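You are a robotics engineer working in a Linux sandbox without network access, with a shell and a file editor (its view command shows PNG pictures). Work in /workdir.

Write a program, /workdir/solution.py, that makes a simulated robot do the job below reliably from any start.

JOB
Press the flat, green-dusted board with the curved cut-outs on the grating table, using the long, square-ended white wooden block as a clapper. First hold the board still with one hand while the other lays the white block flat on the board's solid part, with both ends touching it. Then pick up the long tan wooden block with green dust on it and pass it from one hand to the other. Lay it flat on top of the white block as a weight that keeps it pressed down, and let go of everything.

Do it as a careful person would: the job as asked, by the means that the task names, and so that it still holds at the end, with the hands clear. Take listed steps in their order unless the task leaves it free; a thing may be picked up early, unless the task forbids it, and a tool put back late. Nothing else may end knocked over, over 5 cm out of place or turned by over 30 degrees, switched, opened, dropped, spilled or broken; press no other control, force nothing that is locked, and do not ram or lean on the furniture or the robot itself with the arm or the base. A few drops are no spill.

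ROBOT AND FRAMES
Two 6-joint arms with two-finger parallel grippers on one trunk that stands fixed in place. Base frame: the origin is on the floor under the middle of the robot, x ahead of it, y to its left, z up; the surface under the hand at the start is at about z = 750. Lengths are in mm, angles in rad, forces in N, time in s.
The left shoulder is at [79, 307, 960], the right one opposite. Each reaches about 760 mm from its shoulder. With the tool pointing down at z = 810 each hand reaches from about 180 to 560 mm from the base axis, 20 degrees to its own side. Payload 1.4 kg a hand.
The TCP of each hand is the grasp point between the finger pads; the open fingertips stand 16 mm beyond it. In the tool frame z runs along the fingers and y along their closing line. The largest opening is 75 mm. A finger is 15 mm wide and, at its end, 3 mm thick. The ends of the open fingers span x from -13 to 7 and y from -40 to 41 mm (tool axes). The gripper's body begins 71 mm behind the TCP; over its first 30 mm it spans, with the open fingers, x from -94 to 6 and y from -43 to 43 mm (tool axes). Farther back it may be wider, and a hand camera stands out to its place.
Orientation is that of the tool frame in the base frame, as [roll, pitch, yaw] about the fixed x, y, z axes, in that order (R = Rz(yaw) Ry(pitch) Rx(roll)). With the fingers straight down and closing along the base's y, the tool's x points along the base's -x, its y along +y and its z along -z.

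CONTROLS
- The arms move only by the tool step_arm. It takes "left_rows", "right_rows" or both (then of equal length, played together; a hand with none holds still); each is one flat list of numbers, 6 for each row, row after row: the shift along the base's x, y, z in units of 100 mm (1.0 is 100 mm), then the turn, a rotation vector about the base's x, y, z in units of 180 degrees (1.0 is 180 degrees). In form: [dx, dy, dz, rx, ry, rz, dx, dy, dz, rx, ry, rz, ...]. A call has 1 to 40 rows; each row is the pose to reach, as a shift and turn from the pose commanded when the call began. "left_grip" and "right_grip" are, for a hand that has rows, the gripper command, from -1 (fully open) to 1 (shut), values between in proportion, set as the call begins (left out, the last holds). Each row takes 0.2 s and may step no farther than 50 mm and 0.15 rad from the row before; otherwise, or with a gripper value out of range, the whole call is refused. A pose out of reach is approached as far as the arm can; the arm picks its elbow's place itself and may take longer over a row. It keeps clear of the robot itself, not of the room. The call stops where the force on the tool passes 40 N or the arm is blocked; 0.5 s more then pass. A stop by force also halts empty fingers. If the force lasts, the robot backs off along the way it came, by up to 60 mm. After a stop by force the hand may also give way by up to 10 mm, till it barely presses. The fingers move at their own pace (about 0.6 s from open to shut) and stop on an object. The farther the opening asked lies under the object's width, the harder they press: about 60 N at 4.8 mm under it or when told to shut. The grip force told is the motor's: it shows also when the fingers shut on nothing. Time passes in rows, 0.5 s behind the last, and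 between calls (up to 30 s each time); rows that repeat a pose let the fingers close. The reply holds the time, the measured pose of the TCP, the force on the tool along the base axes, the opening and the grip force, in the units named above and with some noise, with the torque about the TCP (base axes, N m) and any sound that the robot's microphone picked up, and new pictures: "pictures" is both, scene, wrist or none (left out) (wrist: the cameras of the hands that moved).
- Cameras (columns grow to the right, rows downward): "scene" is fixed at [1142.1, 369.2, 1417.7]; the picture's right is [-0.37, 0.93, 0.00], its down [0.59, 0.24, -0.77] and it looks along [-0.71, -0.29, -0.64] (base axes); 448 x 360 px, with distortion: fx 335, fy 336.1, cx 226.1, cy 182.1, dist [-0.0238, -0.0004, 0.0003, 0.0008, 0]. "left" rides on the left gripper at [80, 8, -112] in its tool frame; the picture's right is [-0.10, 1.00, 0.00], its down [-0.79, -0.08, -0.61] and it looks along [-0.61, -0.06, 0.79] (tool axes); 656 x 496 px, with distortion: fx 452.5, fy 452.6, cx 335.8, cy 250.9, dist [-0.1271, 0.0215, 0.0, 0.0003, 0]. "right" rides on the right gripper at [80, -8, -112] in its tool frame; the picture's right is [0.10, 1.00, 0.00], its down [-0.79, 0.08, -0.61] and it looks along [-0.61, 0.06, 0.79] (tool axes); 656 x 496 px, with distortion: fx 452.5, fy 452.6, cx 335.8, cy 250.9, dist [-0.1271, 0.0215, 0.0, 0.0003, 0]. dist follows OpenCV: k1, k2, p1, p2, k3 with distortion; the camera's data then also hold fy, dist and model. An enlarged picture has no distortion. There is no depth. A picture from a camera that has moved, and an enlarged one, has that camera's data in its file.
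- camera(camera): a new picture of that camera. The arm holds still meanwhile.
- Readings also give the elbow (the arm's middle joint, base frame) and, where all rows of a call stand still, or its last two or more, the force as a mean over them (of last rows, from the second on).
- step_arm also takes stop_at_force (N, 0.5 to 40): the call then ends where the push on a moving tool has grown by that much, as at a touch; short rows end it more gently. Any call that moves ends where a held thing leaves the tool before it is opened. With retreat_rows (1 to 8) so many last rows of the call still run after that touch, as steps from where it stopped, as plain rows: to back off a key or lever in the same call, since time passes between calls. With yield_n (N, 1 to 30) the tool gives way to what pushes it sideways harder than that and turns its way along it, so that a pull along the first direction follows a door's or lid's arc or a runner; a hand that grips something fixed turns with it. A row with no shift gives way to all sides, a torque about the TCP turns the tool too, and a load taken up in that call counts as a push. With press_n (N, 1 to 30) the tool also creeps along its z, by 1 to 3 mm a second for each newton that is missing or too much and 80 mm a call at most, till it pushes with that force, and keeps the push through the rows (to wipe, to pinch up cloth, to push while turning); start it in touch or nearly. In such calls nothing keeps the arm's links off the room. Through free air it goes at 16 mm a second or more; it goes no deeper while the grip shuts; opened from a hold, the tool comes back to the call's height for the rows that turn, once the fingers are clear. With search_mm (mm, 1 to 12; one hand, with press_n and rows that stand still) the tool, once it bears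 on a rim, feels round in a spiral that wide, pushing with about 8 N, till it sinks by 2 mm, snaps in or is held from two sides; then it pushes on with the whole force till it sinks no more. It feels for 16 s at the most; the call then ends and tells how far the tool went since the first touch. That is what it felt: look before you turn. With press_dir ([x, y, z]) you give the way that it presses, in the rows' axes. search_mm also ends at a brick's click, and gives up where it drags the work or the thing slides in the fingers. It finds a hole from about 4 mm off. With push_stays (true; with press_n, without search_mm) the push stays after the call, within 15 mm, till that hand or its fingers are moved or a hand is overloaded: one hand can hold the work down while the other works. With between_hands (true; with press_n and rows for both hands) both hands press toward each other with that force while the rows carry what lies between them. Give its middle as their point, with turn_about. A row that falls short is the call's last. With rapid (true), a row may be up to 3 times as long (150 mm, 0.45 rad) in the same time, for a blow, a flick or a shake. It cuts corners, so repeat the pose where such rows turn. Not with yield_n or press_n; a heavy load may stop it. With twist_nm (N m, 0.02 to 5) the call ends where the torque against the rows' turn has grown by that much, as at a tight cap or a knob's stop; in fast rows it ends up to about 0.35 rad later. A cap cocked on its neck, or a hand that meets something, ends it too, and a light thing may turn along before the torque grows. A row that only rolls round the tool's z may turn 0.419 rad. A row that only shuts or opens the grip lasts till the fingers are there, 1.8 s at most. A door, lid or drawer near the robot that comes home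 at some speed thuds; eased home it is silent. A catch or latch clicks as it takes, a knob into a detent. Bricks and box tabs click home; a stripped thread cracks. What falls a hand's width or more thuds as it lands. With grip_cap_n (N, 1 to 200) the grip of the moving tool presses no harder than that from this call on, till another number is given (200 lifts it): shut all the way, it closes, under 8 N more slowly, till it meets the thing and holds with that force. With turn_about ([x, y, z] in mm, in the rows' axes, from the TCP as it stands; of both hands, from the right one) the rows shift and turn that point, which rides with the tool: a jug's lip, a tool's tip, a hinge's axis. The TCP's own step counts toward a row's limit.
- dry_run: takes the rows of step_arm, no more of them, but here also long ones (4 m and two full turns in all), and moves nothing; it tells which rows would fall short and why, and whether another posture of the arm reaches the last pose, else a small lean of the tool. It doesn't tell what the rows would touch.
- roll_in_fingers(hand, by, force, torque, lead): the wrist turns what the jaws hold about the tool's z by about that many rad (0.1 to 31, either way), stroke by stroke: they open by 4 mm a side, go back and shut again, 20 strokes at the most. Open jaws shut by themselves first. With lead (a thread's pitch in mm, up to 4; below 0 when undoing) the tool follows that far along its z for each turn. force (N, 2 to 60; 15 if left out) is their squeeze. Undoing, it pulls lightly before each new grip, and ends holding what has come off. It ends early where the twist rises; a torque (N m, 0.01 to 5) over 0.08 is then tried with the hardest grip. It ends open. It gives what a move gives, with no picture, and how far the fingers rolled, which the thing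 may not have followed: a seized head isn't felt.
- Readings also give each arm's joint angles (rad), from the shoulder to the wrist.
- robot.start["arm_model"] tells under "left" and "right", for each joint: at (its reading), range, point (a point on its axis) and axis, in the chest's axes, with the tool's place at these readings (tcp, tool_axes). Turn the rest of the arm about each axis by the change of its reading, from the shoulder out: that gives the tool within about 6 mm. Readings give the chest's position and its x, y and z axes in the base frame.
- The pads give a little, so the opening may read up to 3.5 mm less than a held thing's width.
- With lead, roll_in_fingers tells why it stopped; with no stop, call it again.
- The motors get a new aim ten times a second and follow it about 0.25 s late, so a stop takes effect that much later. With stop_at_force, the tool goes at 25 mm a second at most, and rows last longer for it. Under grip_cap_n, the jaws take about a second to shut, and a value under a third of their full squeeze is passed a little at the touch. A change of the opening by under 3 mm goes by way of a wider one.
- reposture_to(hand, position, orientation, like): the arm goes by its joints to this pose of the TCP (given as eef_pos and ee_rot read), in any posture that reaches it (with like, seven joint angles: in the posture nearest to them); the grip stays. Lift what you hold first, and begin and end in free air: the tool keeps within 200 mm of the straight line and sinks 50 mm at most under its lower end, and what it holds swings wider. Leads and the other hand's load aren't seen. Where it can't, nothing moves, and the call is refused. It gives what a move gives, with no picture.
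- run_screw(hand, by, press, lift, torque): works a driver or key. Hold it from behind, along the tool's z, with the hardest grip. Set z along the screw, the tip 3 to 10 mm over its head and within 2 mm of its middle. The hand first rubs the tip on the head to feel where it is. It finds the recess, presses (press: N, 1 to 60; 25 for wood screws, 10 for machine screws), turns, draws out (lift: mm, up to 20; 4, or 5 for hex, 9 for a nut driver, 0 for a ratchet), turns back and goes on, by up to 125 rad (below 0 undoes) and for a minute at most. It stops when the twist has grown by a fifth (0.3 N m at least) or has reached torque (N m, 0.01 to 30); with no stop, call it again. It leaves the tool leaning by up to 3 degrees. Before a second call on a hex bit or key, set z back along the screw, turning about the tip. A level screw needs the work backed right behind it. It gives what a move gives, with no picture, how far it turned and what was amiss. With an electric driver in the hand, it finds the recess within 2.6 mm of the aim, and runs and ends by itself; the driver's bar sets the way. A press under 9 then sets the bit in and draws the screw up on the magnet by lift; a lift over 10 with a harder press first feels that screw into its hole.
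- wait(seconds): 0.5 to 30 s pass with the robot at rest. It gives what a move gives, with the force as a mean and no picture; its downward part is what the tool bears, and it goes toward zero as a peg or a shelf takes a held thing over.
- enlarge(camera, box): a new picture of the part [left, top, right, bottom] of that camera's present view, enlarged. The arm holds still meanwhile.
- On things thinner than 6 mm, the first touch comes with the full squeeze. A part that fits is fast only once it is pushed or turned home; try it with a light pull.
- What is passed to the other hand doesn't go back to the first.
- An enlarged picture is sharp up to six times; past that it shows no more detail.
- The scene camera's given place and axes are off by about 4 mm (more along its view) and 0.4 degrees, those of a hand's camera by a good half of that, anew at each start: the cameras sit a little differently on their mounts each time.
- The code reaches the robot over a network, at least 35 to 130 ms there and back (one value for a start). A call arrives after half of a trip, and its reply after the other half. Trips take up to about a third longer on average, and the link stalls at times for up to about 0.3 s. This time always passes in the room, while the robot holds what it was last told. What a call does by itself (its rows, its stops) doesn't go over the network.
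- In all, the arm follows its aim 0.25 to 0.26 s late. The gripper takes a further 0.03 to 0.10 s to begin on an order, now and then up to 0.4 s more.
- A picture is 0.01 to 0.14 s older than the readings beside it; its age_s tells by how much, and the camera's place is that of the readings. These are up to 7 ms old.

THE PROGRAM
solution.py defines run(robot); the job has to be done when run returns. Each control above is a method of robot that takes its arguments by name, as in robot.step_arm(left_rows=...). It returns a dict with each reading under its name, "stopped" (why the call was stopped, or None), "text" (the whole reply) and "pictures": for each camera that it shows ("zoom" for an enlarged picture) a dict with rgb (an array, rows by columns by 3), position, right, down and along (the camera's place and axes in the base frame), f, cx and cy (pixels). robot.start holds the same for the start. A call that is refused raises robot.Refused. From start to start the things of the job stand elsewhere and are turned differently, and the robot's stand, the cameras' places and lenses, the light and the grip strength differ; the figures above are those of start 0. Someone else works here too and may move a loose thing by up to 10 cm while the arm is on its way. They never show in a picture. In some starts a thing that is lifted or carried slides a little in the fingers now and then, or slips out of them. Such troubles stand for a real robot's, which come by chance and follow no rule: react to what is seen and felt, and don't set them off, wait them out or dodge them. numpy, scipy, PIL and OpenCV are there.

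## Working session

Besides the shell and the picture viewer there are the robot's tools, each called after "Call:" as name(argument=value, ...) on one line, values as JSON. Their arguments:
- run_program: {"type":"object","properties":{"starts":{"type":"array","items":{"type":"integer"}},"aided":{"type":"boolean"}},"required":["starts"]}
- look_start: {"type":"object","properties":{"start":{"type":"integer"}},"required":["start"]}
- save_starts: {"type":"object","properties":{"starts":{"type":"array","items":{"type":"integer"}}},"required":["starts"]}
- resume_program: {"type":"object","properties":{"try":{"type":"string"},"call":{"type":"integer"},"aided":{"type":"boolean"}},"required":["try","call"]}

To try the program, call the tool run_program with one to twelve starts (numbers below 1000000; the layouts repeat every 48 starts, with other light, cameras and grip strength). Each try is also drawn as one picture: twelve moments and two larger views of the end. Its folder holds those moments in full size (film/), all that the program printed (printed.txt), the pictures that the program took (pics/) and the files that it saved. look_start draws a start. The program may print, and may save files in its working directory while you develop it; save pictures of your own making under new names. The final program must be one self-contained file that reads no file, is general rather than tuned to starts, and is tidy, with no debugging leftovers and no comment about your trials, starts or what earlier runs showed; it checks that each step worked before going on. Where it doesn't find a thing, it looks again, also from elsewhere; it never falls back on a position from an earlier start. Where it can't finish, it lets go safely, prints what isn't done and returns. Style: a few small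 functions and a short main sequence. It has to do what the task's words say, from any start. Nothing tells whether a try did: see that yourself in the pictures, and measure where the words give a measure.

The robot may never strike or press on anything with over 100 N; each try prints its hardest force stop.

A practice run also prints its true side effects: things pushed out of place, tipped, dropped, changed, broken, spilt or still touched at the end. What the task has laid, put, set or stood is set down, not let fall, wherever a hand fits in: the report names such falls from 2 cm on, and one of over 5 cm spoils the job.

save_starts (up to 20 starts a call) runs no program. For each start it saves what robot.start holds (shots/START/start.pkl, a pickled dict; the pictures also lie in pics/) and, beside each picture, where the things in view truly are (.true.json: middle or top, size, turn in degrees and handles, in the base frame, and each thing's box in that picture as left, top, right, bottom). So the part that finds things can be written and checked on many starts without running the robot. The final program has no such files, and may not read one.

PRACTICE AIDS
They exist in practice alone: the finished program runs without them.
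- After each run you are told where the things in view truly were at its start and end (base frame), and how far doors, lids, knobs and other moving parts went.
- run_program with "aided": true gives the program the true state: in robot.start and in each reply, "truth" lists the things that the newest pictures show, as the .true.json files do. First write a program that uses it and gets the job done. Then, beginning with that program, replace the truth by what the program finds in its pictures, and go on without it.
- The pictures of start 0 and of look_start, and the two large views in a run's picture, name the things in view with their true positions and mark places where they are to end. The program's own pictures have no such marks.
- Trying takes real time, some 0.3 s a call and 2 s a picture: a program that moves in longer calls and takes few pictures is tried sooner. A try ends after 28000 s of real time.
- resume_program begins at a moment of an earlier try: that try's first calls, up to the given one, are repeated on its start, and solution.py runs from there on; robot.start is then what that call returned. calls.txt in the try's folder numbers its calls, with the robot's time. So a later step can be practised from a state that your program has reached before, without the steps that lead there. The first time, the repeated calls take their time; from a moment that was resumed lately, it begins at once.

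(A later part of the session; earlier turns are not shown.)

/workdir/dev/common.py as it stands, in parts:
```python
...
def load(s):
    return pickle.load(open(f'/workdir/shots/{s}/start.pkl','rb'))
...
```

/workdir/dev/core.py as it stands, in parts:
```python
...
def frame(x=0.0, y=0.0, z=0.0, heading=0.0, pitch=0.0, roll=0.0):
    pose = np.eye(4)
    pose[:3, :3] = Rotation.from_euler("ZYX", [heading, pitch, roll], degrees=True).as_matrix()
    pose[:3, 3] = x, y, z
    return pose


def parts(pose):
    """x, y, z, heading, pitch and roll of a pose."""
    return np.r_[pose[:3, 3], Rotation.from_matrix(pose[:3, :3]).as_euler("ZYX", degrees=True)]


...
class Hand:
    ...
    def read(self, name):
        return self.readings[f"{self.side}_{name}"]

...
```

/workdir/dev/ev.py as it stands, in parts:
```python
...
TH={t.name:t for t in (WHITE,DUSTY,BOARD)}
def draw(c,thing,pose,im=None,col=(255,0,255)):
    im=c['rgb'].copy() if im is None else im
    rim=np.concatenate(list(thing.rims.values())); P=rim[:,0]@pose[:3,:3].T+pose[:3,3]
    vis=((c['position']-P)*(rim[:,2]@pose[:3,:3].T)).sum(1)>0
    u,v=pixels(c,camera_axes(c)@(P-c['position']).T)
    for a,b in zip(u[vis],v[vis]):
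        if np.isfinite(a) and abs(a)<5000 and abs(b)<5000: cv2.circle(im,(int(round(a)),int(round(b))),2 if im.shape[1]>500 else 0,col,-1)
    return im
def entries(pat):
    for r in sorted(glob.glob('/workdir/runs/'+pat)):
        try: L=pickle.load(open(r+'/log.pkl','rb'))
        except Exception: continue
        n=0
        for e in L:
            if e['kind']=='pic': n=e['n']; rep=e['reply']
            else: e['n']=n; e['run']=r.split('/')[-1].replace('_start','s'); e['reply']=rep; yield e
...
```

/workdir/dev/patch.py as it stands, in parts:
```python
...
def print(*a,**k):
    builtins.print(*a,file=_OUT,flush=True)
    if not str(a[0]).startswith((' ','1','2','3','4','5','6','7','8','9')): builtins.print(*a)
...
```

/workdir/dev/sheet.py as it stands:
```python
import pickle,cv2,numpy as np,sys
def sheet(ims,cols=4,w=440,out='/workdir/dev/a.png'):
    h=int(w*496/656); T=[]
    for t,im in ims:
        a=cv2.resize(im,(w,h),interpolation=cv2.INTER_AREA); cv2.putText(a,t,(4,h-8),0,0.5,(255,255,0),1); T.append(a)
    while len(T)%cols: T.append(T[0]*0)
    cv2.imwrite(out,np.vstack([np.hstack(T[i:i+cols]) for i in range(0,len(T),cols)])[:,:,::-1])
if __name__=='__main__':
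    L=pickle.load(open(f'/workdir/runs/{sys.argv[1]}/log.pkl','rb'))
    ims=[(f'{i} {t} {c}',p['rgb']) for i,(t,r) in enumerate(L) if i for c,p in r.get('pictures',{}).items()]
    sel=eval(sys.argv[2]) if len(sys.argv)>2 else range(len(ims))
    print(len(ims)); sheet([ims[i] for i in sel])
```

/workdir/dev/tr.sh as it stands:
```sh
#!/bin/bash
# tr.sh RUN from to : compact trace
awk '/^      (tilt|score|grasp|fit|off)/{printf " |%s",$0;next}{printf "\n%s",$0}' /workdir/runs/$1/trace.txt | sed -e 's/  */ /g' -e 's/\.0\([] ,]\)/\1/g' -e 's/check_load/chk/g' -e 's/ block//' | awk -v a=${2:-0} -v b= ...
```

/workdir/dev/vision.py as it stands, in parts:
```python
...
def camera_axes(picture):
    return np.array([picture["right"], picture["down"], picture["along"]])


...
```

View /workdir/dev/a.png

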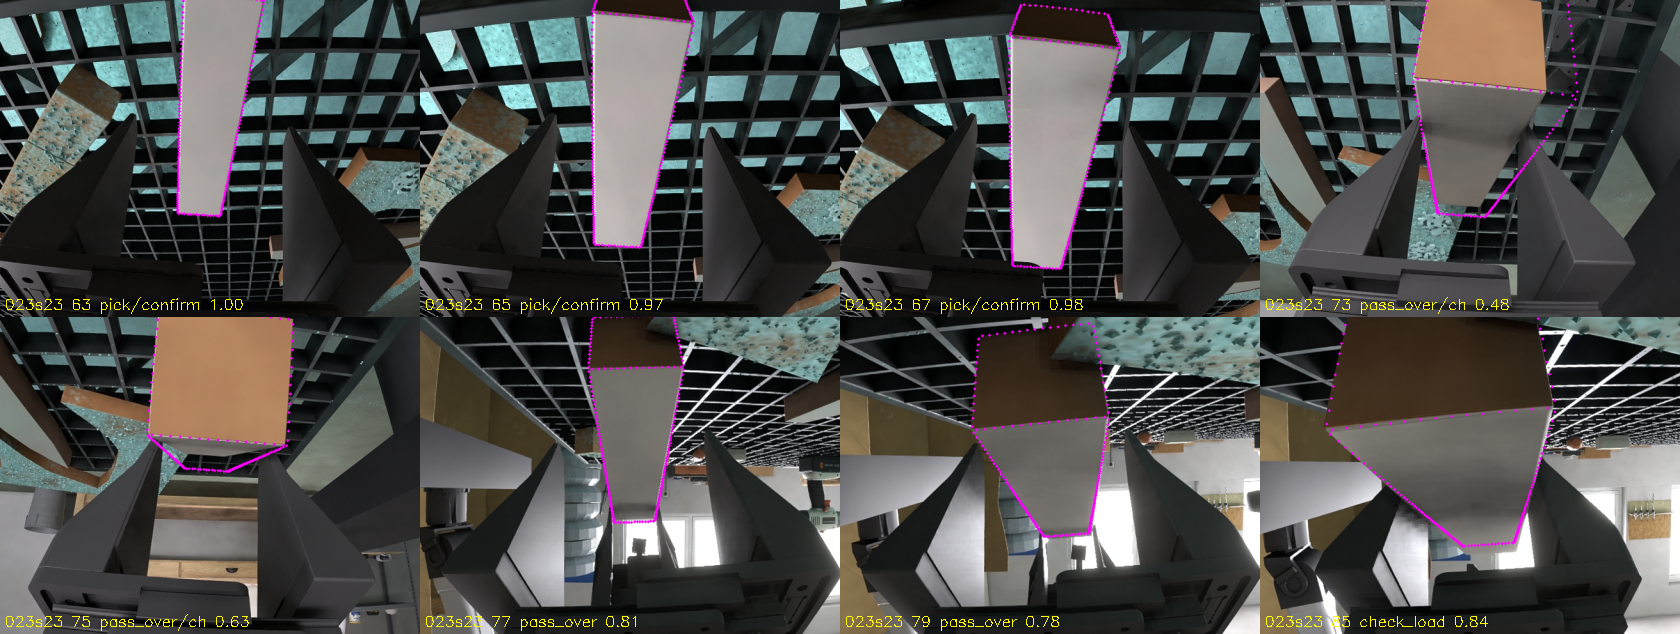

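```bash
cd /workdir/dev; ./tr.sh 023_start27 108 126 330; echo; echo; ./tr.sh 023_start32 128 189 250 | grep -v "^ *$"
```

```text
108 132.2 pass_over/release/fingers L p[311.6 376.3 990.5] F[-3.3 0 -0.4] w74.8 0 
109 136 pass_over/carry/move R p[373.6 -169.4 888.9] F[-2.1 -1.4 -2.7] w49.9 50 | tilt [-0.7 -1.5 -3.5] 174 | fit pass_over dusty 0.59 [377.6 -95.2 886.9 89.1 -0.9 1.8] err [5.6 2.8 -1.1 -0.9] tilt 2 | grasp [-74.2 3. 3.1 -0. -7.3 0.2]
111 137.7 pass_over/carry/move R p[367.3 -162.5 882.5] F[2.6 1.6 -2.4] w49.9 50 | tilt [-0.7 -1.6 -3.4] 152 | fit pass_over dusty 0.53 [369.4 -88.6 880 90.6 -0.4 1.1] err [6.4 2.4 -1 -0.4] tilt 1 | grasp [-73.9 2.9 3. -0. -6.9 -0.1]
113 141.9 pass_over/move L p[372.8 53.2 931.8] F[-2.2 2 -0.7] w74.8 0 | tilt [0.3 1.3 0.7] 561 | fit pass_over dusty 0.83 [361.1 -101.5 883.7 -88.4 -1.6 0.1] err [-1.9 -10.5 2.7 0.6] tilt 1
115 144.2 pass_over/move L p[358.5 4.1 909.4] F[3.9 -2.2 1.6] w74.8 0 | tilt [0.4 1. 0.7] 672 | fit pass_over dusty 0.80 [360 -100.3 883.1 -88.2 -1.2 -0] err [-3 -10.3 2.1 0.8] tilt 1
117 147.7 pass_over/settle L p[353.7 -22.1 881.9] F[-3.6 3.1 -0.1] w74.8 0 
118 148.5 pass_over/settle L p[358.5 -26.1 885.5] F[-3.9 2.8 0.5] w74.8 0 
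119 149.5 pass_over/take/fingers L p[360.5 -26 887.1] F[0.9 -1.9 -0.2] w50.3 50 ['stopped in row 1 (left hand): the force on the tool passed its limit at 40 N (the readings are from after the stop); the commanded pose is now the measured one'] 
120 151.1 pass_over/park/release/fingers R p[365.6 -162.1 882.7] F[1.1 -0.4 0.3] w75.1 0 
121 152.6 pass_over/park/move R p[365.2 -169.9 944] F[-1.3 1.4 -2.2] w75.1 0 
122 155.8 pass_over/park/move R p[321.4 -379.3 996.3] F[-5.1 1.4 -3.5] w75.1 0 | tilt [1. 1. 0.8] 423 | fit chk dusty 0.73 [359.4 -94.2 867.1 -87 6.6 0.1] err [-2.6 -11.2 2.1 0] tilt 7 | grasp [-75.9 1.9 4. 0.2 -39.4 -0.7]
124 157.6 carry/move L p[371 -11.1 882.2] F[1.7 -1.4 -1.1] w49.5 50 | fit survey white 0.60 [553 228.4 796 -7 0 0] err [-2 0.4 0 -0] tilt 0
126 161.3 carry/move L p[444 209.9 918.1] F[-2 0.9 -6.3] w49.5 50 | tilt [-1.1 1.8 -0.5] 43 | fit set_down dusty 0.66 [517.8 196.3 913.8 -10 1 0.2] err [6.8 -3.7 4.8 0] tilt 2 | grasp [-75. 0.6 3.1 0.1 -38.5 -1. ]


128 171.1 pass_over/park/release/fingers R p[373.6 -142.7 890] F[2.7 0.6 -0.6] w74.9 0 
129 172.6 pass_over/park/move R p[373.3 -167.9 940.5] F[-1.1 0.8 -2.7] w74.9 0 
130 176 pass_over/park/move R p[321.4 -377.4 996.7] F[1.7 0.2 0.6] w74.9 0 | tilt [-0.1 4.1 -0.5] 241 | fit chk dusty 0.64 [367.6 -94.2 888.8 -88.9 -0.2 -0.5] err [-2.4 -14.2 7.8 0.1] tilt 2 | grasp [-72.1 1. 2.3 0.1 -28.5 0.3]
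132 177.6 carry/move L p[367.7 -18.2 886.9] F[0.5 -0.5 -0.6] w49.9 58 | fit survey white 0.52 [617.6 173.1 796 -6.2 0 0] err [5.6 -2.9 0 -0.2] tilt 0
134 181.2 carry/move L p[516.1 155.4 917] F[-10.8 3.5 -4.2] w49.9 58 | tilt [-2.5 4. -1.7] 34 | fit set_down dusty 0.57 [587.9 145.3 906.7 -7.2 6.7 0.7] err [3.9 -6.7 6.7 0.8] tilt 7 | grasp [-73.2 1. 1.7 -0.2 -34. 0.8]
136 183.2 set_down/take_aim/carry/move L p[545.1 183.2 892.1] F[2.2 -2.1 0.3] w49.9 58 R[996.7][-1.6 0.7 -1.3] | tilt [-2.2 3.9 -2. ] 42 | fit take_aim dusty 0.57 [617.7 173 891.1 -6.9 -0.4 -1.8] err [3.7 -7 10.1 -0.9] tilt 1 | grasp [-73.3 1.3 1.6 -
139 186.1 set_down/take_aim/carry/move L p[543.7 176.9 867.7] F[-4.3 1.8 -0.3] w49.9 58 R[996.7][-0.7 -0.2 -1.2] | tilt [-2.1 3.6 -1.8] 34 | fit take_aim dusty 0.53 [616.4 166.2 861.3 -7.1 3.7 -0.3] err [3.4 -9.8 9.3 -1.1] tilt 5 | grasp [-73.7 1.6 1
142 188.8 set_down/settle L p[542.4 172.6 854.7] F[7.2 -1 -0.7] w49.9 58 R[996.8][-0.7 0.8 -0.1]
143 189.8 set_down/settle L p[535.1 173.4 855.1] F[5.3 -1 -5.1] w49.9 58 R[996.8][-1.7 1 -0.3]
144 192.3 set_down/bear_down L p[535.3 173 852.9] F[2.7 0.8 5] w49.9 58 R[996.8][-1 0.8 -1] | tilt [-1.4 3.2 -1.4] 13 | fit set_down dusty 0.52 [605.4 165.3 831.9 -6.2 9.5 0.3] err [-0.6 -7.7 -11.1 0.8] tilt 1 | grasp [-73. 0.1 9.1 -0.8 -48.9 -0.3] |
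147 195.2 set_down/carry/move L p[527 175.1 862.4] F[4.3 0.2 -4.7] w49.9 58 R[996.8][-0.9 0.4 -1]
148 196.2 set_down/carry/move L p[531.2 174.5 859.6] F[4.4 -2.3 -2.7] w49.9 58 R[996.8][-1.4 0.9 -1.1] | tilt [-1.1 3.2 -1.2] 6 | fit set_down dusty 0.53 [602.2 166.3 847.1 -6.3 3 -0.4] err [1.2 -6.7 -6.9 0.7] tilt 6 | grasp [-72. 0.3 8.7 -1.3 -48.7 
150 197.9 set_down/settle L p[538.6 172.6 863.2] F[4.1 -1.3 1.9] w49.9 58 R[996.8][-1.1 0.1 0]
151 199 set_down/settle L p[538.6 173.7 862.3] F[1.2 -0.2 1] w49.9 58 R[996.8][-0.9 1.2 -0.8]
152 200.1 set_down/settle L p[538.2 173.6 861.4] F[-1.7 0.4 4.1] w49.9 58 R[996.8][-0.7 0.9 -0.2]
153 201.1 set_down/settle L p[538.7 172.8 859.8] F[-4.4 1.3 7.9] w49.9 58 R[996.8][-1.5 0.2 -0.4]
Trouble: the left hand does not get to its place.
154 202.1 make_room/park/move R p[321.7 -377.7 996.8] F[-1.3 -0.6 -0.7] w74.9 0 
155 202.9 make_room/park/move R p[320.9 -381.4 992.6] F[1.4 -0.2 0.9] w74.9 0 
156 204 make_room/lift/carry/move L p[515.4 181.8 857.8] F[1.2 -0.3 -7.3] w49.9 58 | tilt [-1.9 3.9 -3.2] 5 | fit chk dusty 0.60 [584.2 173.9 839.5 -6.1 8.4 1.4] err [-0.8 -4.1 -5.5 0.9] tilt 3 | grasp [-71.1 0.7 8.1 -2. -49.7 1.4]
158 207.9 carry/move L p[380.2 -9.8 902.9] F[-4.9 3 -3.7] w49.9 58 | fit survey white 0.52 [617.6 173.1 796 -6.3 0 0] err [5.6 -2.9 0 -0.3] tilt 0
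160 211.5 carry/move L p[515.2 151.1 925.4] F[-8.3 3.9 -3.8] w49.9 58 | tilt [-0.7 3.6 -2.4] 13 | fit set_down dusty 0.75 [588.8 134.9 921.1 -11.2 -0.9 2.3] err [3.8 -7.1 0.1 -0.2] tilt 8 | grasp [-75.3 1.9 5.4 -0.5 -47.6 2.2]
162 213.4 set_down/take_aim/carry/move L p[540.6 183.1 891.1] F[-8.4 1.2 -2.9] w49.9 58 R[992.2][-0.7 0.8 1.5] | tilt [-1. 3.4 -2. ] 17 | fit take_aim dusty 0.75 [614.7 174 891.1 -5.4 -1.1 1.7] err [2.7 -7 9.1 -0.4] tilt 4 | grasp [-74.6 2.1 1.5 0.7 
165 215.9 set_down/take_aim/carry/move L p[542.5 176.5 870.6] F[1.9 -1.1 -1.9] w49.9 58 R[992.2][-0.4 -0.4 0.5] | tilt [-2.1 4.5 -4.8] 11 | fit take_aim dusty 0.74 [615.8 166.9 869.4 -5.8 -0.8 -0.2] err [2.8 -8.1 8.4 -0.8] tilt 2 | grasp [-73.9 2.2 2
168 218.7 set_down/settle L p[533.8 176.2 855.7] F[-0.3 -0.3 -0.8] w49.9 59 R[992.1][0.1 -0.5 0.4]
169 221.3 set_down/bear_down L p[538 174.4 856.3] F[-1.8 0.1 3.6] w49.9 58 R[991.8][0.1 0.1 1.5] | tilt [-1.6 4.2 -3.7] 10 | fit set_down dusty 0.38 [609.5 167.1 867.4 -5.4 -7.5 -0.6] err [0.5 -6.9 19.4 0.6] tilt 3 | grasp [-72.7 0.6 -1.7 -0.2 -39.9 
172 224.1 set_down/carry/move L p[528 177.8 860.2] F[-0.3 0.9 -5.6] w49.9 58 R[991.7][-0.4 0.2 1]
173 225.3 set_down/carry/move L p[546.9 173.9 906.2] F[-6.1 1.6 -4.9] w49.9 57 R[991.7][-0.6 0 -0.4] | tilt [-1.5 3.8 -2.4] 25 | fit set_down dusty 0.78 [619.5 163.7 898.5 -6.6 4 0.1] err [2.5 -7.3 7.5 -0.6] tilt 3 | grasp [-73.6 1.8 2.5 0.8 -46.1 0.
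175 227.9 set_down/settle L p[536.1 179.9 872.8] F[7.5 -2.4 -2.9] w49.9 59 R[991.6][-1 0.4 0.8]
176 228.7 set_down/settle L p[536 181.6 876.2] F[5.4 -2.2 -3.2] w49.9 58 R[991.6][0.3 0.9 0.1]
177 229.5 set_down/settle L p[536.5 181 879.7] F[-0.8 -0.7 -3.2] w49.9 58 R[991.6][-0.7 0.2 0.3]
178 232.1 set_down/bear_down L p[537.3 180.1 862.4] F[1.7 -1.6 -0.2] w49.9 58 R[991.5][0.5 0.2 -0.6]
179 234.6 set_down/bear_down L p[543.1 179.3 857.9] F[-0.5 -1 3.1] w49.9 58 R[991.5][-0.3 1 0]
180 237.2 set_down/bear_down L p[545.3 177.6 857.9] F[-1.4 0.7 4.6] w49.9 58 R[991.4][-0.4 0.1 0.5] | tilt [-1.4 3.7 -3.5] 7 | fit set_down dusty 0.69 [617.5 174.8 862.8 -2.3 -4.7 -1.2] err [0.5 -4.2 9.8 1.7] tilt 5 | grasp [-72.4 -0.2 0.9 -1.6 -45.3
183 239.6 set_down/release/fingers L p[549.2 176.6 861.8] F[-2.3 1.6 3] w74.5 0 R[991.4][-0.6 0.5 0.8]
184 241.4 set_down/move L p[550.6 177.1 927.6] F[-0.1 1.2 -3.8] w74.5 0 R[991.3][-0.4 1.1 0.1] | fit set_down dusty 0.55 [623 176.9 842.5 -3.7 0 0] err [6 -2.1 0.5 0.3] tilt 0 | off dusty block [4.9 4.3 0. 2.6 0. 0. ]
186 242.9 make_room/park/move R p[320 -381.7 991.3] F[0.1 0 -0.6] w74.9 0 
187 243.8 make_room/park/move R p[320.2 -381.1 991.2] F[0.2 -0.4 0] w74.9 0 
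188 245 make_room/park/move L p[538.1 176.8 949.7] F[4.8 -0.8 0.5] w74.5 0 
189 247.3 make_room/park/move L p[314.9 379.9 989.9] F[-1.2 -1.1 0.6] w74.5 0 
```

```bash
cd /workdir/dev; ./tr.sh 023_start33 10 60 250 | grep -v make_room; echo; ./tr.sh 023_start29 38 90 280
```

```text
 12 8.6 pick/release/fingers R p[315.1 -379.2 990.9] F[-2.1 1.2 -1.8] w75.1 0 
 13 10.5 pick/move R p[399.7 -176.3 890.5] F[-2.4 -2.4 2.1] w75.1 0 | tilt [-0.2 -5.9 2.4] 961 | fit pick white 0.86 [460 -165.9 762.8 6.6 0 0] err [5 -6.9 -11.2 -0.4] tilt 0
 15 12.9 pick/move R p[397.3 -174.9 829.7] F[-5.9 -1.8 0.9] w75.1 0 | tilt [-0. -5.8 2.8] 1514 | fit pick white 1.00 [433.6 -175.2 764.2 6.9 0 0] err [16.6 -5.2 -9.8 -0.1] tilt 0
Trouble: the white is not where it was expected.
 dry left hand would fall short: row 14, 15, 16, 17, 18, 19 (row 14: the arm can't take that pose from this posture; short by 4 mm and 0 rad; no clear posture re
 dry left hand would fall short: row 17, 18, 19, 20, 21, 22, 23, 24, 25, 26 (row 17: joint 4 at its end (1 is at the shoulder); short by 28 mm and 0.14 rad; no cle
 dry left hand would fall short: row 14, 15, 16, 17, 18, 19 (row 14: joint 4 at its end (1 is at the shoulder); short by 25 mm and 0.017 rad; no clear posture reac
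 dry left hand would fall short: row 17, 18, 19, 20, 21, 22, 23, 24, 25, 26 (row 17: joint 4 at its end (1 is at the shoulder); short by 28 mm and 0.14 rad; no cle
white right [ 374. -182. 768. 7. -28. -0.]
 26 20.6 pick/release/fingers R p[321.5 -377.5 994.9] F[-3.4 1.9 -2.5] w75.1 0 
 27 22.6 pick/move R p[376.2 -181.4 881.7] F[1 -0.4 2] w75.1 0 | tilt [ 0.1 -5.8 2.6] 1120 | fit pick white 0.88 [377 -190.6 764.6 6.9 0 0] err [4 -7.6 -9.4 -0.1] tilt 0
Trouble: the white is not where it was expected.
 dry left hand would fall short: row 15, 16, 17 (row 15: the arm can't take that pose from this posture; short by 31 mm and 0.035 rad; another posture of the arm r
 dry left hand would fall short: row 18, 19, 20, 21, 22, 23, 24, 25, 26 (row 18: joint 4 at its end (1 is at the shoulder); short by 25 mm and 0.122 rad; no clear 
 dry left hand would fall short: row 14, 15, 16, 17, 18, 19 (row 14: joint 4 at its end (1 is at the shoulder); short by 7 mm and 0 rad; no clear posture reaches
 dry left hand would fall short: row 18, 19, 20, 21, 22, 23, 24, 25, 26 (row 18: joint 4 at its end (1 is at the shoulder); short by 25 mm and 0.122 rad; no clear 
 dry right hand would fall short: row 10 (row 10: the arm would meet the robot's body; short by 24 mm and 0 rad; no clear posture reaches the last pose from here
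 dry right hand would fall short: row 14, 15, 16, 17, 18, 19, 20, 21, 22, 23, 24, 25, 26 (row 14: joint 6 at its end (1 is at the shoulder); short by 6 mm and 0.07
white right [ 314. -198. 769. 7. -21. 0.]
 40 30.4 pick/release/fingers R p[319.7 -380 995.4] F[-3.8 1.5 -1.6] w75.1 0 
 41 32.4 pick/move R p[317.8 -195.6 885.2] F[2.3 0.2 2.8] w75.1 0 | tilt [ 0.6 -5.8 2.8] 762 | fit pick white 0.99 [376.3 -191 767.3 6.9 0 0] err [3.3 -8 -6.7 -0.1] tilt 0
 43 34.9 pick/move R p[312.8 -199.7 836.9] F[-4 -1.2 2.3] w75.1 0 | tilt [ 0.7 -5.8 2.9] 743 | fit pick white 0.99 [377.8 -190.8 766.5 6.8 0 0] err [4.8 -7.8 -7.5 -0.2] tilt 0
 45 37.6 pick/settle R p[316.2 -198.3 817.2] F[1.4 0.2 2.2] w75.1 0 | tilt [ 0.6 -5.8 2.9] 685 | fit pick white 0.98 [375.4 -190.8 766.8 6.9 0 0] err [2.4 -7.8 -7.2 -0.1] tilt 0
 47 41.8 pick/settle R p[313.8 -198.6 769.7] F[0 0.5 1] w75.1 0 
 48 43.5 pick/take/fingers R p[313.9 -198.9 768.9] F[-1 0 2.8] w49.8 60 
 49 45.4 pick/lift/carry/move R p[300.2 -204.7 885.6] F[-1.2 0.3 -5.8] w49.8 60 
 50 46.2 pass_over/release/fingers L p[320.2 379.7 990.2] F[-1.1 -0.8 -0.2] w75.2 0 
 51 49.2 pass_over/carry/move R p[374.5 -153.1 891.7] F[-8.9 -2.7 -3.8] w49.8 60 | tilt [ 1.2 -6.5 3.1] 204 | fit pass_over white 0.85 [374.2 -92.3 890.2 90.2 -1.3 1.7] err [-2.8 -9.3 -3.8 0.2] tilt 2 | grasp [-60.7 0. 2.8 0.1 -20.8 -0.4]
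 53 51 pass_over/carry/move R p[374.1 -151.7 884.5] F[5 -0.3 -3.1] w49.8 60 | tilt [ 1.1 -6.4 2.9] 224 | fit pass_over white 0.86 [374 -91.1 882.6 89.8 -0.6 0.6] err [-3 -8.1 -4.4 -0.2] tilt 1 | grasp [-60.5 -0.2 2.5 0.1 -20.7 -0.1]
 55 55.3 pass_over/move L p[373.4 40.3 933.1] F[-6.4 3.5 -2.3] w75.2 0 | tilt [-1.8 -3. 1.5] 934 | fit pass_over white 0.95 [378.8 -80.8 881.9 -90.2 -0.5 -0.2] err [1.8 2.2 -5.1 -0.2] tilt 1
 57 57.5 pass_over/move L p[377.4 27.5 903] F[-4.3 2.4 -0.2] w75.2 0 | tilt [-1.6 -2.9 1.5] 503 | fit pass_over white 0.89 [378.2 -79.6 882.2 -90.1 -0.1 0] err [1.2 2.4 -4.8 -0.1] tilt 1
 59 61.1 pass_over/settle L p[378.5 -9 890.2] F[-7.1 5.7 -0.6] w75.2 0 
 60 61.9 pass_over/settle L p[382.1 -10.5 890.2] F[0.2 0.5 2.7] w75.2 0 

 38 46 pass_over/park/release/fingers R p[370.8 -164.4 884.9] F[0 0.2 -0.6] w74.8 0 
 39 47.5 pass_over/park/move R p[373.3 -167.2 953] F[-0.2 0.7 -2.1] w74.8 0 
 40 50.7 pass_over/park/move R p[320 -378 996.5] F[-5.6 2 -4] w74.8 0 | tilt [ 2.2 -1.2 -1. ] 227 | fit chk white 0.75 [368.4 -86.4 873.6 -89.6 1.8 -1.1] err [-2.6 -0.4 5.6 0.4] tilt 3 | grasp [-74.6 -1. 1.7 0.7 -34. -1. ] | fit survey board 0.63 [631.2 93.2 761 -0.1 0 0] err [-2
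 43 55.2 carry/move L p[455.7 194.8 870.4] F[-6.4 0.4 0.3] w49.8 56 
 44 56.4 hold_board/fingers R p[320.2 -378.5 996.5] F[-2.8 0.5 -1.1] w0.1 43 
 45 59.4 hold_board/move R p[421.9 -15.4 939.5] F[-5.4 -2.9 -1.9] w0.1 43 | tilt [-0.5 -1. 0.4] 181 | fit hold_board board 0.60 [634.5 89.8 762.6 -0.9 0 0] err [0.5 1.8 1.6 -0.9] tilt 0
 47 62.4 hold_board/move R p[424.1 -8.9 828.8] F[-0.5 -0.4 1.5] w0.1 43 | tilt [-0.7 -1.8 0.1] 153 | fit hold_board board 0.60 [627.3 80.7 768.8 -2 0 0] err [-6.7 -7.3 7.8 -2] tilt 0
 49 65.3 hold_board/settle R p[422.8 -9 811] F[0.6 -0.6 2.3] w0.1 42 
 50 66.2 hold_board/settle R p[420.7 -10.6 802.8] F[-2.9 -2 2.4] w0.1 42 
 51 68.8 hold_board/bear_down R p[425.6 -6.6 789] F[-2.9 -0.4 7.5] w0.1 42 
 52 71.3 hold_board/bear_down R p[428.1 -4.7 788.5] F[-5 -1.8 11.9] w0.1 42 | tilt [-0.7 -1.7 0.3] 112 | fit hold_board board 0.65 [633.2 80.8 762.9 -1.9 0 0] err [-0.8 -7.2 1.9 -1.9] tilt 0 | fit survey board 0.56 [631 93.2 761 0 0 0] err [-3 5.2 0 0] tilt 0 | tilt [ 2.4 0.7 -1.
 56 76.3 set_down/take_aim/carry/move L p[490.5 219.7 843.8] F[-0.7 -0.9 -0.1] w49.8 56 R[788.5][-4.4 -3.1 12.1] | tilt [ 2.6 0.9 -0.7] 182 | fit take_aim white 0.92 [564.9 216.5 830.2 -3.8 8.7 -0.1] err [-1.1 3.5 -0.8 1.2] tilt 7 | grasp [-75.7 -1.8 2.2 -0.8 -45.5 0.2] | fit set
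 59 78.8 set_down/take_aim/carry/move L p[493.5 222.2 813.7] F[-0.2 -0.2 0.6] w49.8 56 R[788.5][-4.8 -2.3 12.1] | tilt [ 2.6 0.8 -0.4] 130 | fit take_aim white 0.80 [567.7 214.1 817.9 -7.1 -3.1 -0.1] err [-1.3 2.1 6.9 -0.1] tilt 1 | grasp [-74.8 -1.1 -0.1 0.3 -42. -0.1] | fit set
 62 81.8 set_down/settle L p[479.6 225.7 803.3] F[3.6 -1.7 0.1] w49.8 55 R[788.5][-4.4 -3 12.2]
 63 82.5 set_down/settle L p[475 226 804.7] F[3.4 -0.8 0.3] w49.8 55 R[788.5][-4.3 -2.9 12.7]
 64 85.1 set_down/bear_down L p[482 225.7 798.7] F[-2.9 -0.3 6.1] w49.8 56 R[788.4][-5.3 -3.9 13.6]
 65 87.7 set_down/bear_down L p[486.8 225.2 798.1] F[-2.8 0.9 7.6] w49.8 56 R[788.4][-4.6 -3.1 12.4] | tilt [ 2.5 0.7 -0.4] 165 | fit set_down white 0.93 [562.3 218.2 806.8 -6.1 -5.4 -0.1] err [-1.7 0.2 10.8 -0.1] tilt 0 | grasp [-76.3 -1.1 -1.6 0.2 -40.6 0.2] | fit set_down whit
 68 90.2 set_down/carry/move L p[476.3 227.4 809.3] F[0.8 -0.4 0.2] w49.8 55 R[788.4][-5.5 -2.7 15.3]
 69 91.2 set_down/carry/move L p[482.7 223.8 825.4] F[-2.1 0.3 -0.8] w49.8 56 R[788.5][-4.9 -3 12.4] | tilt [ 2.6 0.9 -0.4] 126 | fit set_down white 0.95 [556.8 216.8 812.3 -6.5 8.6 0.3] err [-1.2 -0.2 1.3 -0.5] tilt 8 | grasp [-75.5 -1.4 1.8 0.4 -47.1 -0.2]
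 71 93.3 set_down/settle L p[485.1 223.1 818.1] F[4.6 -1.3 -0.6] w49.8 55 R[788.5][-4.4 -1.4 13.9]
 72 95.8 set_down/bear_down L p[489.7 221.3 799.9] F[-1.2 0.3 3.2] w49.8 56 R[788.5][-4.4 -2.8 13.4]
 73 98.4 set_down/bear_down L p[499.8 220.6 798] F[-2.7 0 5.6] w49.8 56 R[788.4][-4.4 -2.9 13.2] | tilt [ 3.3 -0.1 2.8] 65 | fit set_down white 0.82 [571.8 217.5 819.9 -3.5 -11.8 0.2] err [-5.2 4.5 23.9 2.5] tilt 0 | grasp [-75. -1.4 -6.6 -0.7 -40.1 0.6] | fit set_down white bloc
 76 101.1 set_down/carry/move L p[488.6 221.9 810.1] F[-0.5 0.9 -0.3] w49.8 56 R[788.5][-1.3 -1.5 11.6]
 77 102.1 set_down/carry/move L p[487.3 221.2 838.3] F[0.8 0 -0.8] w49.8 56 R[788.3][-4.7 -3 12.2] | tilt [ 2.6 0.7 -0.4] 140 | fit set_down white 0.94 [561.3 214 827.7 -6.8 9.2 -0] err [-0.7 2 8.7 0.2] tilt 12 | grasp [-75.1 -1.5 -1.4 -0.1 -48.7 -0.4]
 79 104.1 set_down/settle L p[475.8 222.1 822.3] F[5.1 -1 0] w49.8 55 R[788.3][-4.9 -3.6 12.7]
 80 105 set_down/settle L p[481.7 221.2 827.5] F[4.9 -0.3 -0.5] w49.8 56 R[788.3][-5 -3.2 12.5]
 81 107.5 set_down/bear_down L p[483 221 807] F[0.8 0.5 0.1] w49.8 56 R[788.3][-4.8 -3.2 12.3]
 82 110.1 set_down/bear_down L p[493.8 219.6 798.3] F[-2.7 0.5 4.8] w49.8 56 R[788.3][-4.4 -1.9 13.7]
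 83 112.7 set_down/bear_down L p[500.7 219.6 797.6] F[-3.5 1 7.3] w49.8 56 R[788.2][-4.6 -3.7 12.3] | tilt [ 2.2 -1.2 -1.7] 55 | fit set_down white 0.66 [576.8 214.6 802.9 -4.8 -3.2 -1.5] err [-1.2 -2.4 6.9 -1.8] tilt 0 | grasp [-76.4 -1.4 -1. -1.4 -54.2 1.4] | fit set_down white
 86 115.2 set_down/release/fingers L p[501.2 218.6 795.8] F[-1.3 0.5 2.9] w74.6 0 R[788.3][-4.7 -2.6 13.5]
 87 116.9 set_down/move L p[499 218.8 864.8] F[0.7 -0.1 -3.1] w74.6 0 R[788.3][-5.4 -3.1 13.6] | fit set_down white 0.63 [576.6 218.3 796 -2.7 0 0] err [-1.4 2.3 0 0.3] tilt 0 | off white block [10.3 4.2 0. 3.3 0. 0. ]
 89 119.5 make_room/park/move R p[392.7 -34.3 859.5] F[1.9 0 -3.1] w0.1 42 
 90 122.3 make_room/park/move R p[321.8 -377.4 997] F[-6 2.2 -4.1] w0.1 42 
```

```bash
cd /workdir/dev; python3 - <<'E'
from ev import *
ims=[]
for pat,lo,hi in (('023_start29',54,86),('023_start32',134,182)):
  for e in entries(pat):
    if 'check_load' in e['tag'] and lo<e['n']<hi:
        ims.append(('%s %d %.2f p%.0f t%s'%(e['run'],e['n'],e['score'],parts(e['got'])[4],e['truth']['tilt']),draw(e['picture'],TH[e['thing']],e['got'])))
print(len(ims)); sheet(ims[:20],4,430)
E
```

```text
20
```

View /workdir/dev/a.png

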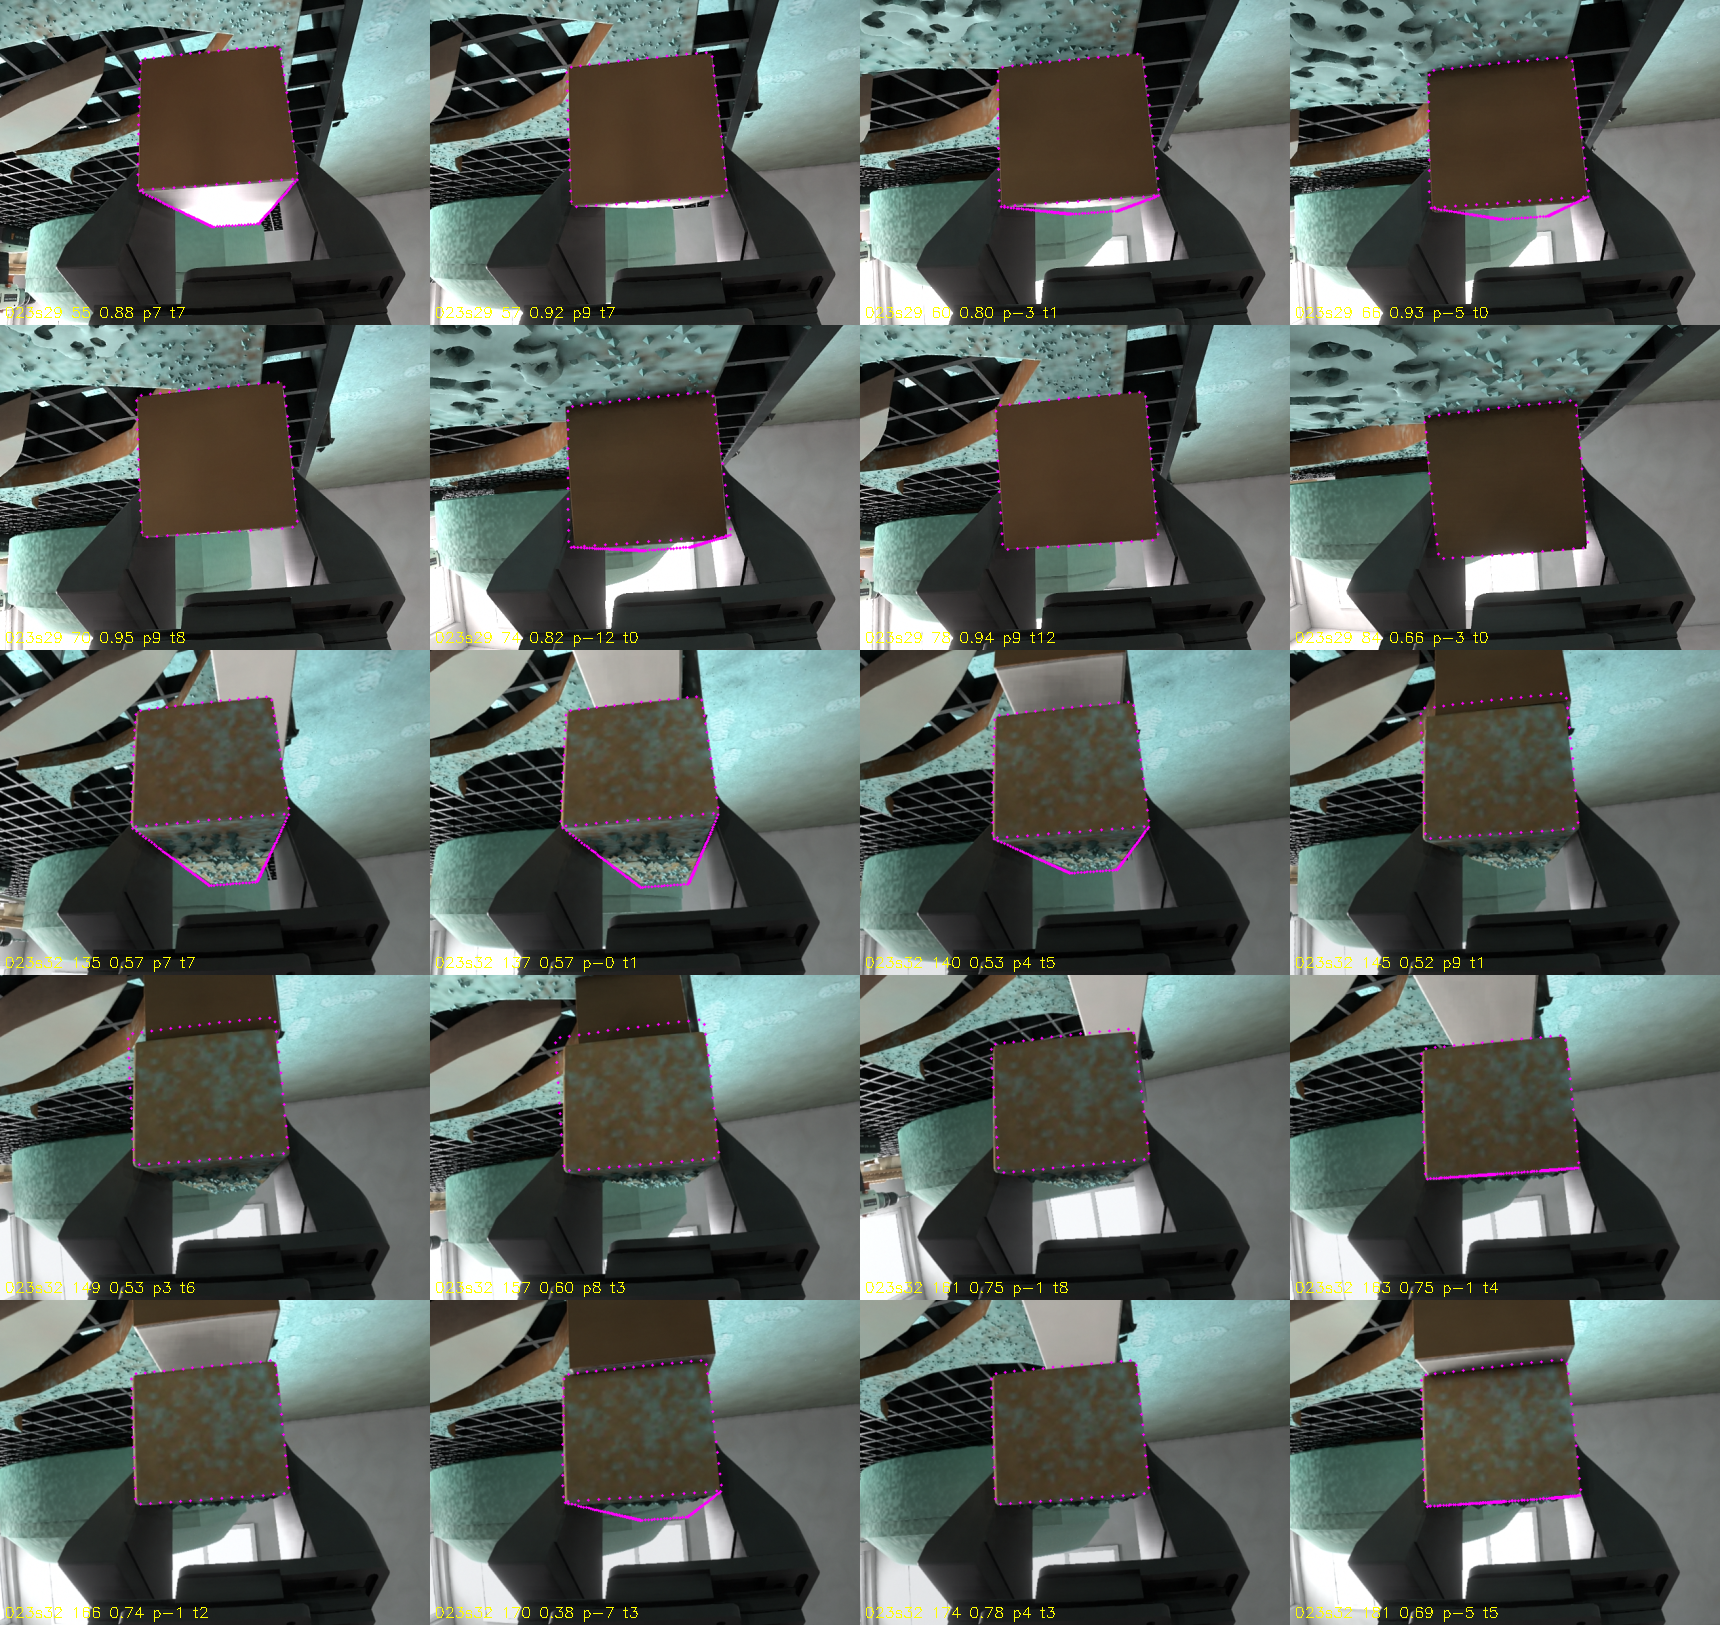

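```bash
cd /workdir/dev; nproc; cat > t_hold.py <<'E'
from ev import *
from multiprocessing import Pool
def handpose(e):
    rep=e['reply']; side=[s for s in ('left','right') if s in rep['pictures']][0]
    raw=rep['pictures'][side]; T=camera_axes(e['picture']).T@camera_axes(raw)
    P=frame(*rep[side+'_eef_pos']); P[:3,:3]=T@Rotation.from_euler('xyz',rep[side+'_ee_rot']).as_matrix()@np.diag([-1,1,-1])
    return side,P
def seqs(run):
    out=[];last=None
    for e in entries(run):
        if 'check_load' in e['tag']:
            side,P=handpose(e); key=(side,e['thing'])
            if key!=last or 'take/' in e['tag']: out.append([])
            last=key; e['P']=P; e['side']=side
            out[-1].append({k:e[k] for k in ('P','side','thing','picture','guess','got','truth','n','run','tag','score')})
        elif 'pick' in e['tag']: last=None
    return out
if __name__=='__main__':
    runs=[r.split('/')[-1] for p in ('020_*','022_*','023_*') for r in sorted(glob.glob('/workdir/runs/'+p))]
    S=[s for r in runs for s in seqs(r)]
    pickle.dump(S,open('holds.pkl','wb'))
    print(len(S),sum(map(len,S)))
    for s in S:
        g=[parts(inv(e['got'])@e['P']) for e in s]
        if max(-x[4] for x in g)>37:
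            print(s[0]['run'],s[0]['side'][0],s[0]['thing'][0],' '.join('(%.0f %.0f %.0f|%.0f/%d %.2f)'%(x[0],x[2],x[4],parts(e['got'])[4],e['truth']['tilt'],e['score']) for x,e in zip(g,s)))
    print(np.percentile([e['score'] for s in S for e in s],[0,1,5,25,50]))
E
python3 t_hold.py
```

```text
2Traceback (most recent call last):
  File "/workdir/dev/t_hold.py", line 20, in <module>
    S=[s for r in runs for s in seqs(r)]
                                ~~~~^^^
  File "/workdir/dev/t_hold.py", line 12, in seqs
    side,P=handpose(e); key=(side,e['thing'])
           ~~~~~~~~^^^
  File "/workdir/dev/t_hold.py", line 6, in handpose
    P=frame(*rep[side+'_eef_pos']); P[:3,:3]=T@Rotation.from_euler('xyz',rep[side+'_ee_rot']).as_matrix()@np.diag([-1,1,-1])
             ~~~^^^^^^^^^^^^^^^^^
KeyError: 'right_eef_pos'
```

```bash
cd /workdir/dev; python3 - <<'E'
s=open('t_hold.py').read()
a=s.index('def handpose'); b=s.index('def seqs')
s=s[:a]+'''S0=pickle.load(open('/workdir/shots/0/start.pkl','rb'))
def campose(p):
    C=np.eye(4); C[:3,:3]=Rotation.from_matrix(camera_axes(p).T).as_matrix(); C[:3,3]=p['position']; return C
MOUNT={}
for side in ('left','right'):
    P=frame(*S0[side+'_eef_pos']); P[:3,:3]=Rotation.from_euler('xyz',S0[side+'_ee_rot']).as_matrix()@np.diag([-1,1,-1])
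    MOUNT[side]=inv(P)@campose(S0['pictures'][side])
def handpose(e):
    rep=e['reply']; side=[s for s in ('left','right') if s in rep['pictures']][0]
    P=campose(e['picture'])@inv(MOUNT[side]); P[:3,3]=(e['guess']@np.r_[e['pivot'],1])[:3]
    return side,P
'''+s[b:]
open('t_hold.py','w').write(s)
E
python3 t_hold.py
```

```text
90 408
020s10 l w (-68 3 -30|-0/1 0.77) (-68 3 -30|1/1 0.83) (-68 3 -33|5/8 0.91) (-68 4 -33|3/3 0.88) (-67 3 -33|0/1 0.87) (-68 3 -35|-0/0 0.88) (-68 3 -35|3/4 0.89) (-68 2 -38|-0/0 0.86)
022s13 l d (-72 7 -48|4/1 0.82) (-69 3 -43|1/0 0.55) (-68 1 -40|-3/2 0.64) (-69 3 -43|3/2 0.66) (-68 4 -43|-0/2 0.65) (-69 3 -46|1/2 1.00)
022s23 l w (-74 2 -34|-1/1 0.82) (-74 2 -37|4/5 0.81) (-74 2 -37|0/1 0.84) (-74 2 -37|0/1 0.84) (-74 2 -37|1/1 0.85) (-74 1 -40|-4/0 0.82)
022s27 l w (-73 5 -37|-0/2 0.81) (-72 4 -38|2/4 0.81) (-72 4 -39|2/5 0.88) (-72 5 -39|3/4 0.87) (-72 4 -39|-1/1 0.85) (-73 3 -43|-3/1 0.80)
023s23 r w (-63 23 -32|27/28 0.48) (-83 31 -51|21/25 0.63)
023s23 l w (-42 6 -33|-22/24 0.84) (-44 3 -31|-0/3 0.88) (-43 3 -36|1/1 0.88) (-43 3 -36|1/2 0.87) (-44 3 -36|0/1 0.87) (-43 3 -38|0/2 0.84) (-43 3 -38|2/2 0.85) (-44 3 -40|0/0 0.82)
023s27 l d (-76 4 -39|7/7 0.73) (-75 3 -39|1/2 0.66) (-75 3 -39|0/1 0.70) (-75 3 -39|-1/0 0.71) (-75 3 -39|-1/0 0.48)
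023s29 l w (-75 2 -34|2/3 0.75) (-76 1 -37|7/7 0.88) (-76 2 -46|9/7 0.92) (-75 -0 -42|-3/1 0.80) (-76 -2 -41|-5/0 0.93) (-75 2 -47|9/8 0.95) (-75 -7 -40|-12/0 0.82) (-75 -1 -49|9/12 0.94) (-76 -1 -54|-3/0 0.66)
023s32 l d (-72 2 -29|-0/2 0.64) (-73 2 -34|7/7 0.57) (-73 2 -33|-0/1 0.57) (-74 2 -38|4/5 0.53) (-73 9 -49|9/1 0.52) (-72 9 -49|3/6 0.53) (-71 8 -50|8/3 0.60) (-75 5 -48|-1/8 0.75) (-75 1 -46|-1/4 0.75) (-74 2 -46|-1/2 0.74) (-73 -2 -40|-7/3 0.38) (-74 2 -46|4/3 0.78) (-72 1 -45|-5/5 0.69)
[0.22851309 0.43402139 0.51544071 0.6510057  0.77111012]
```

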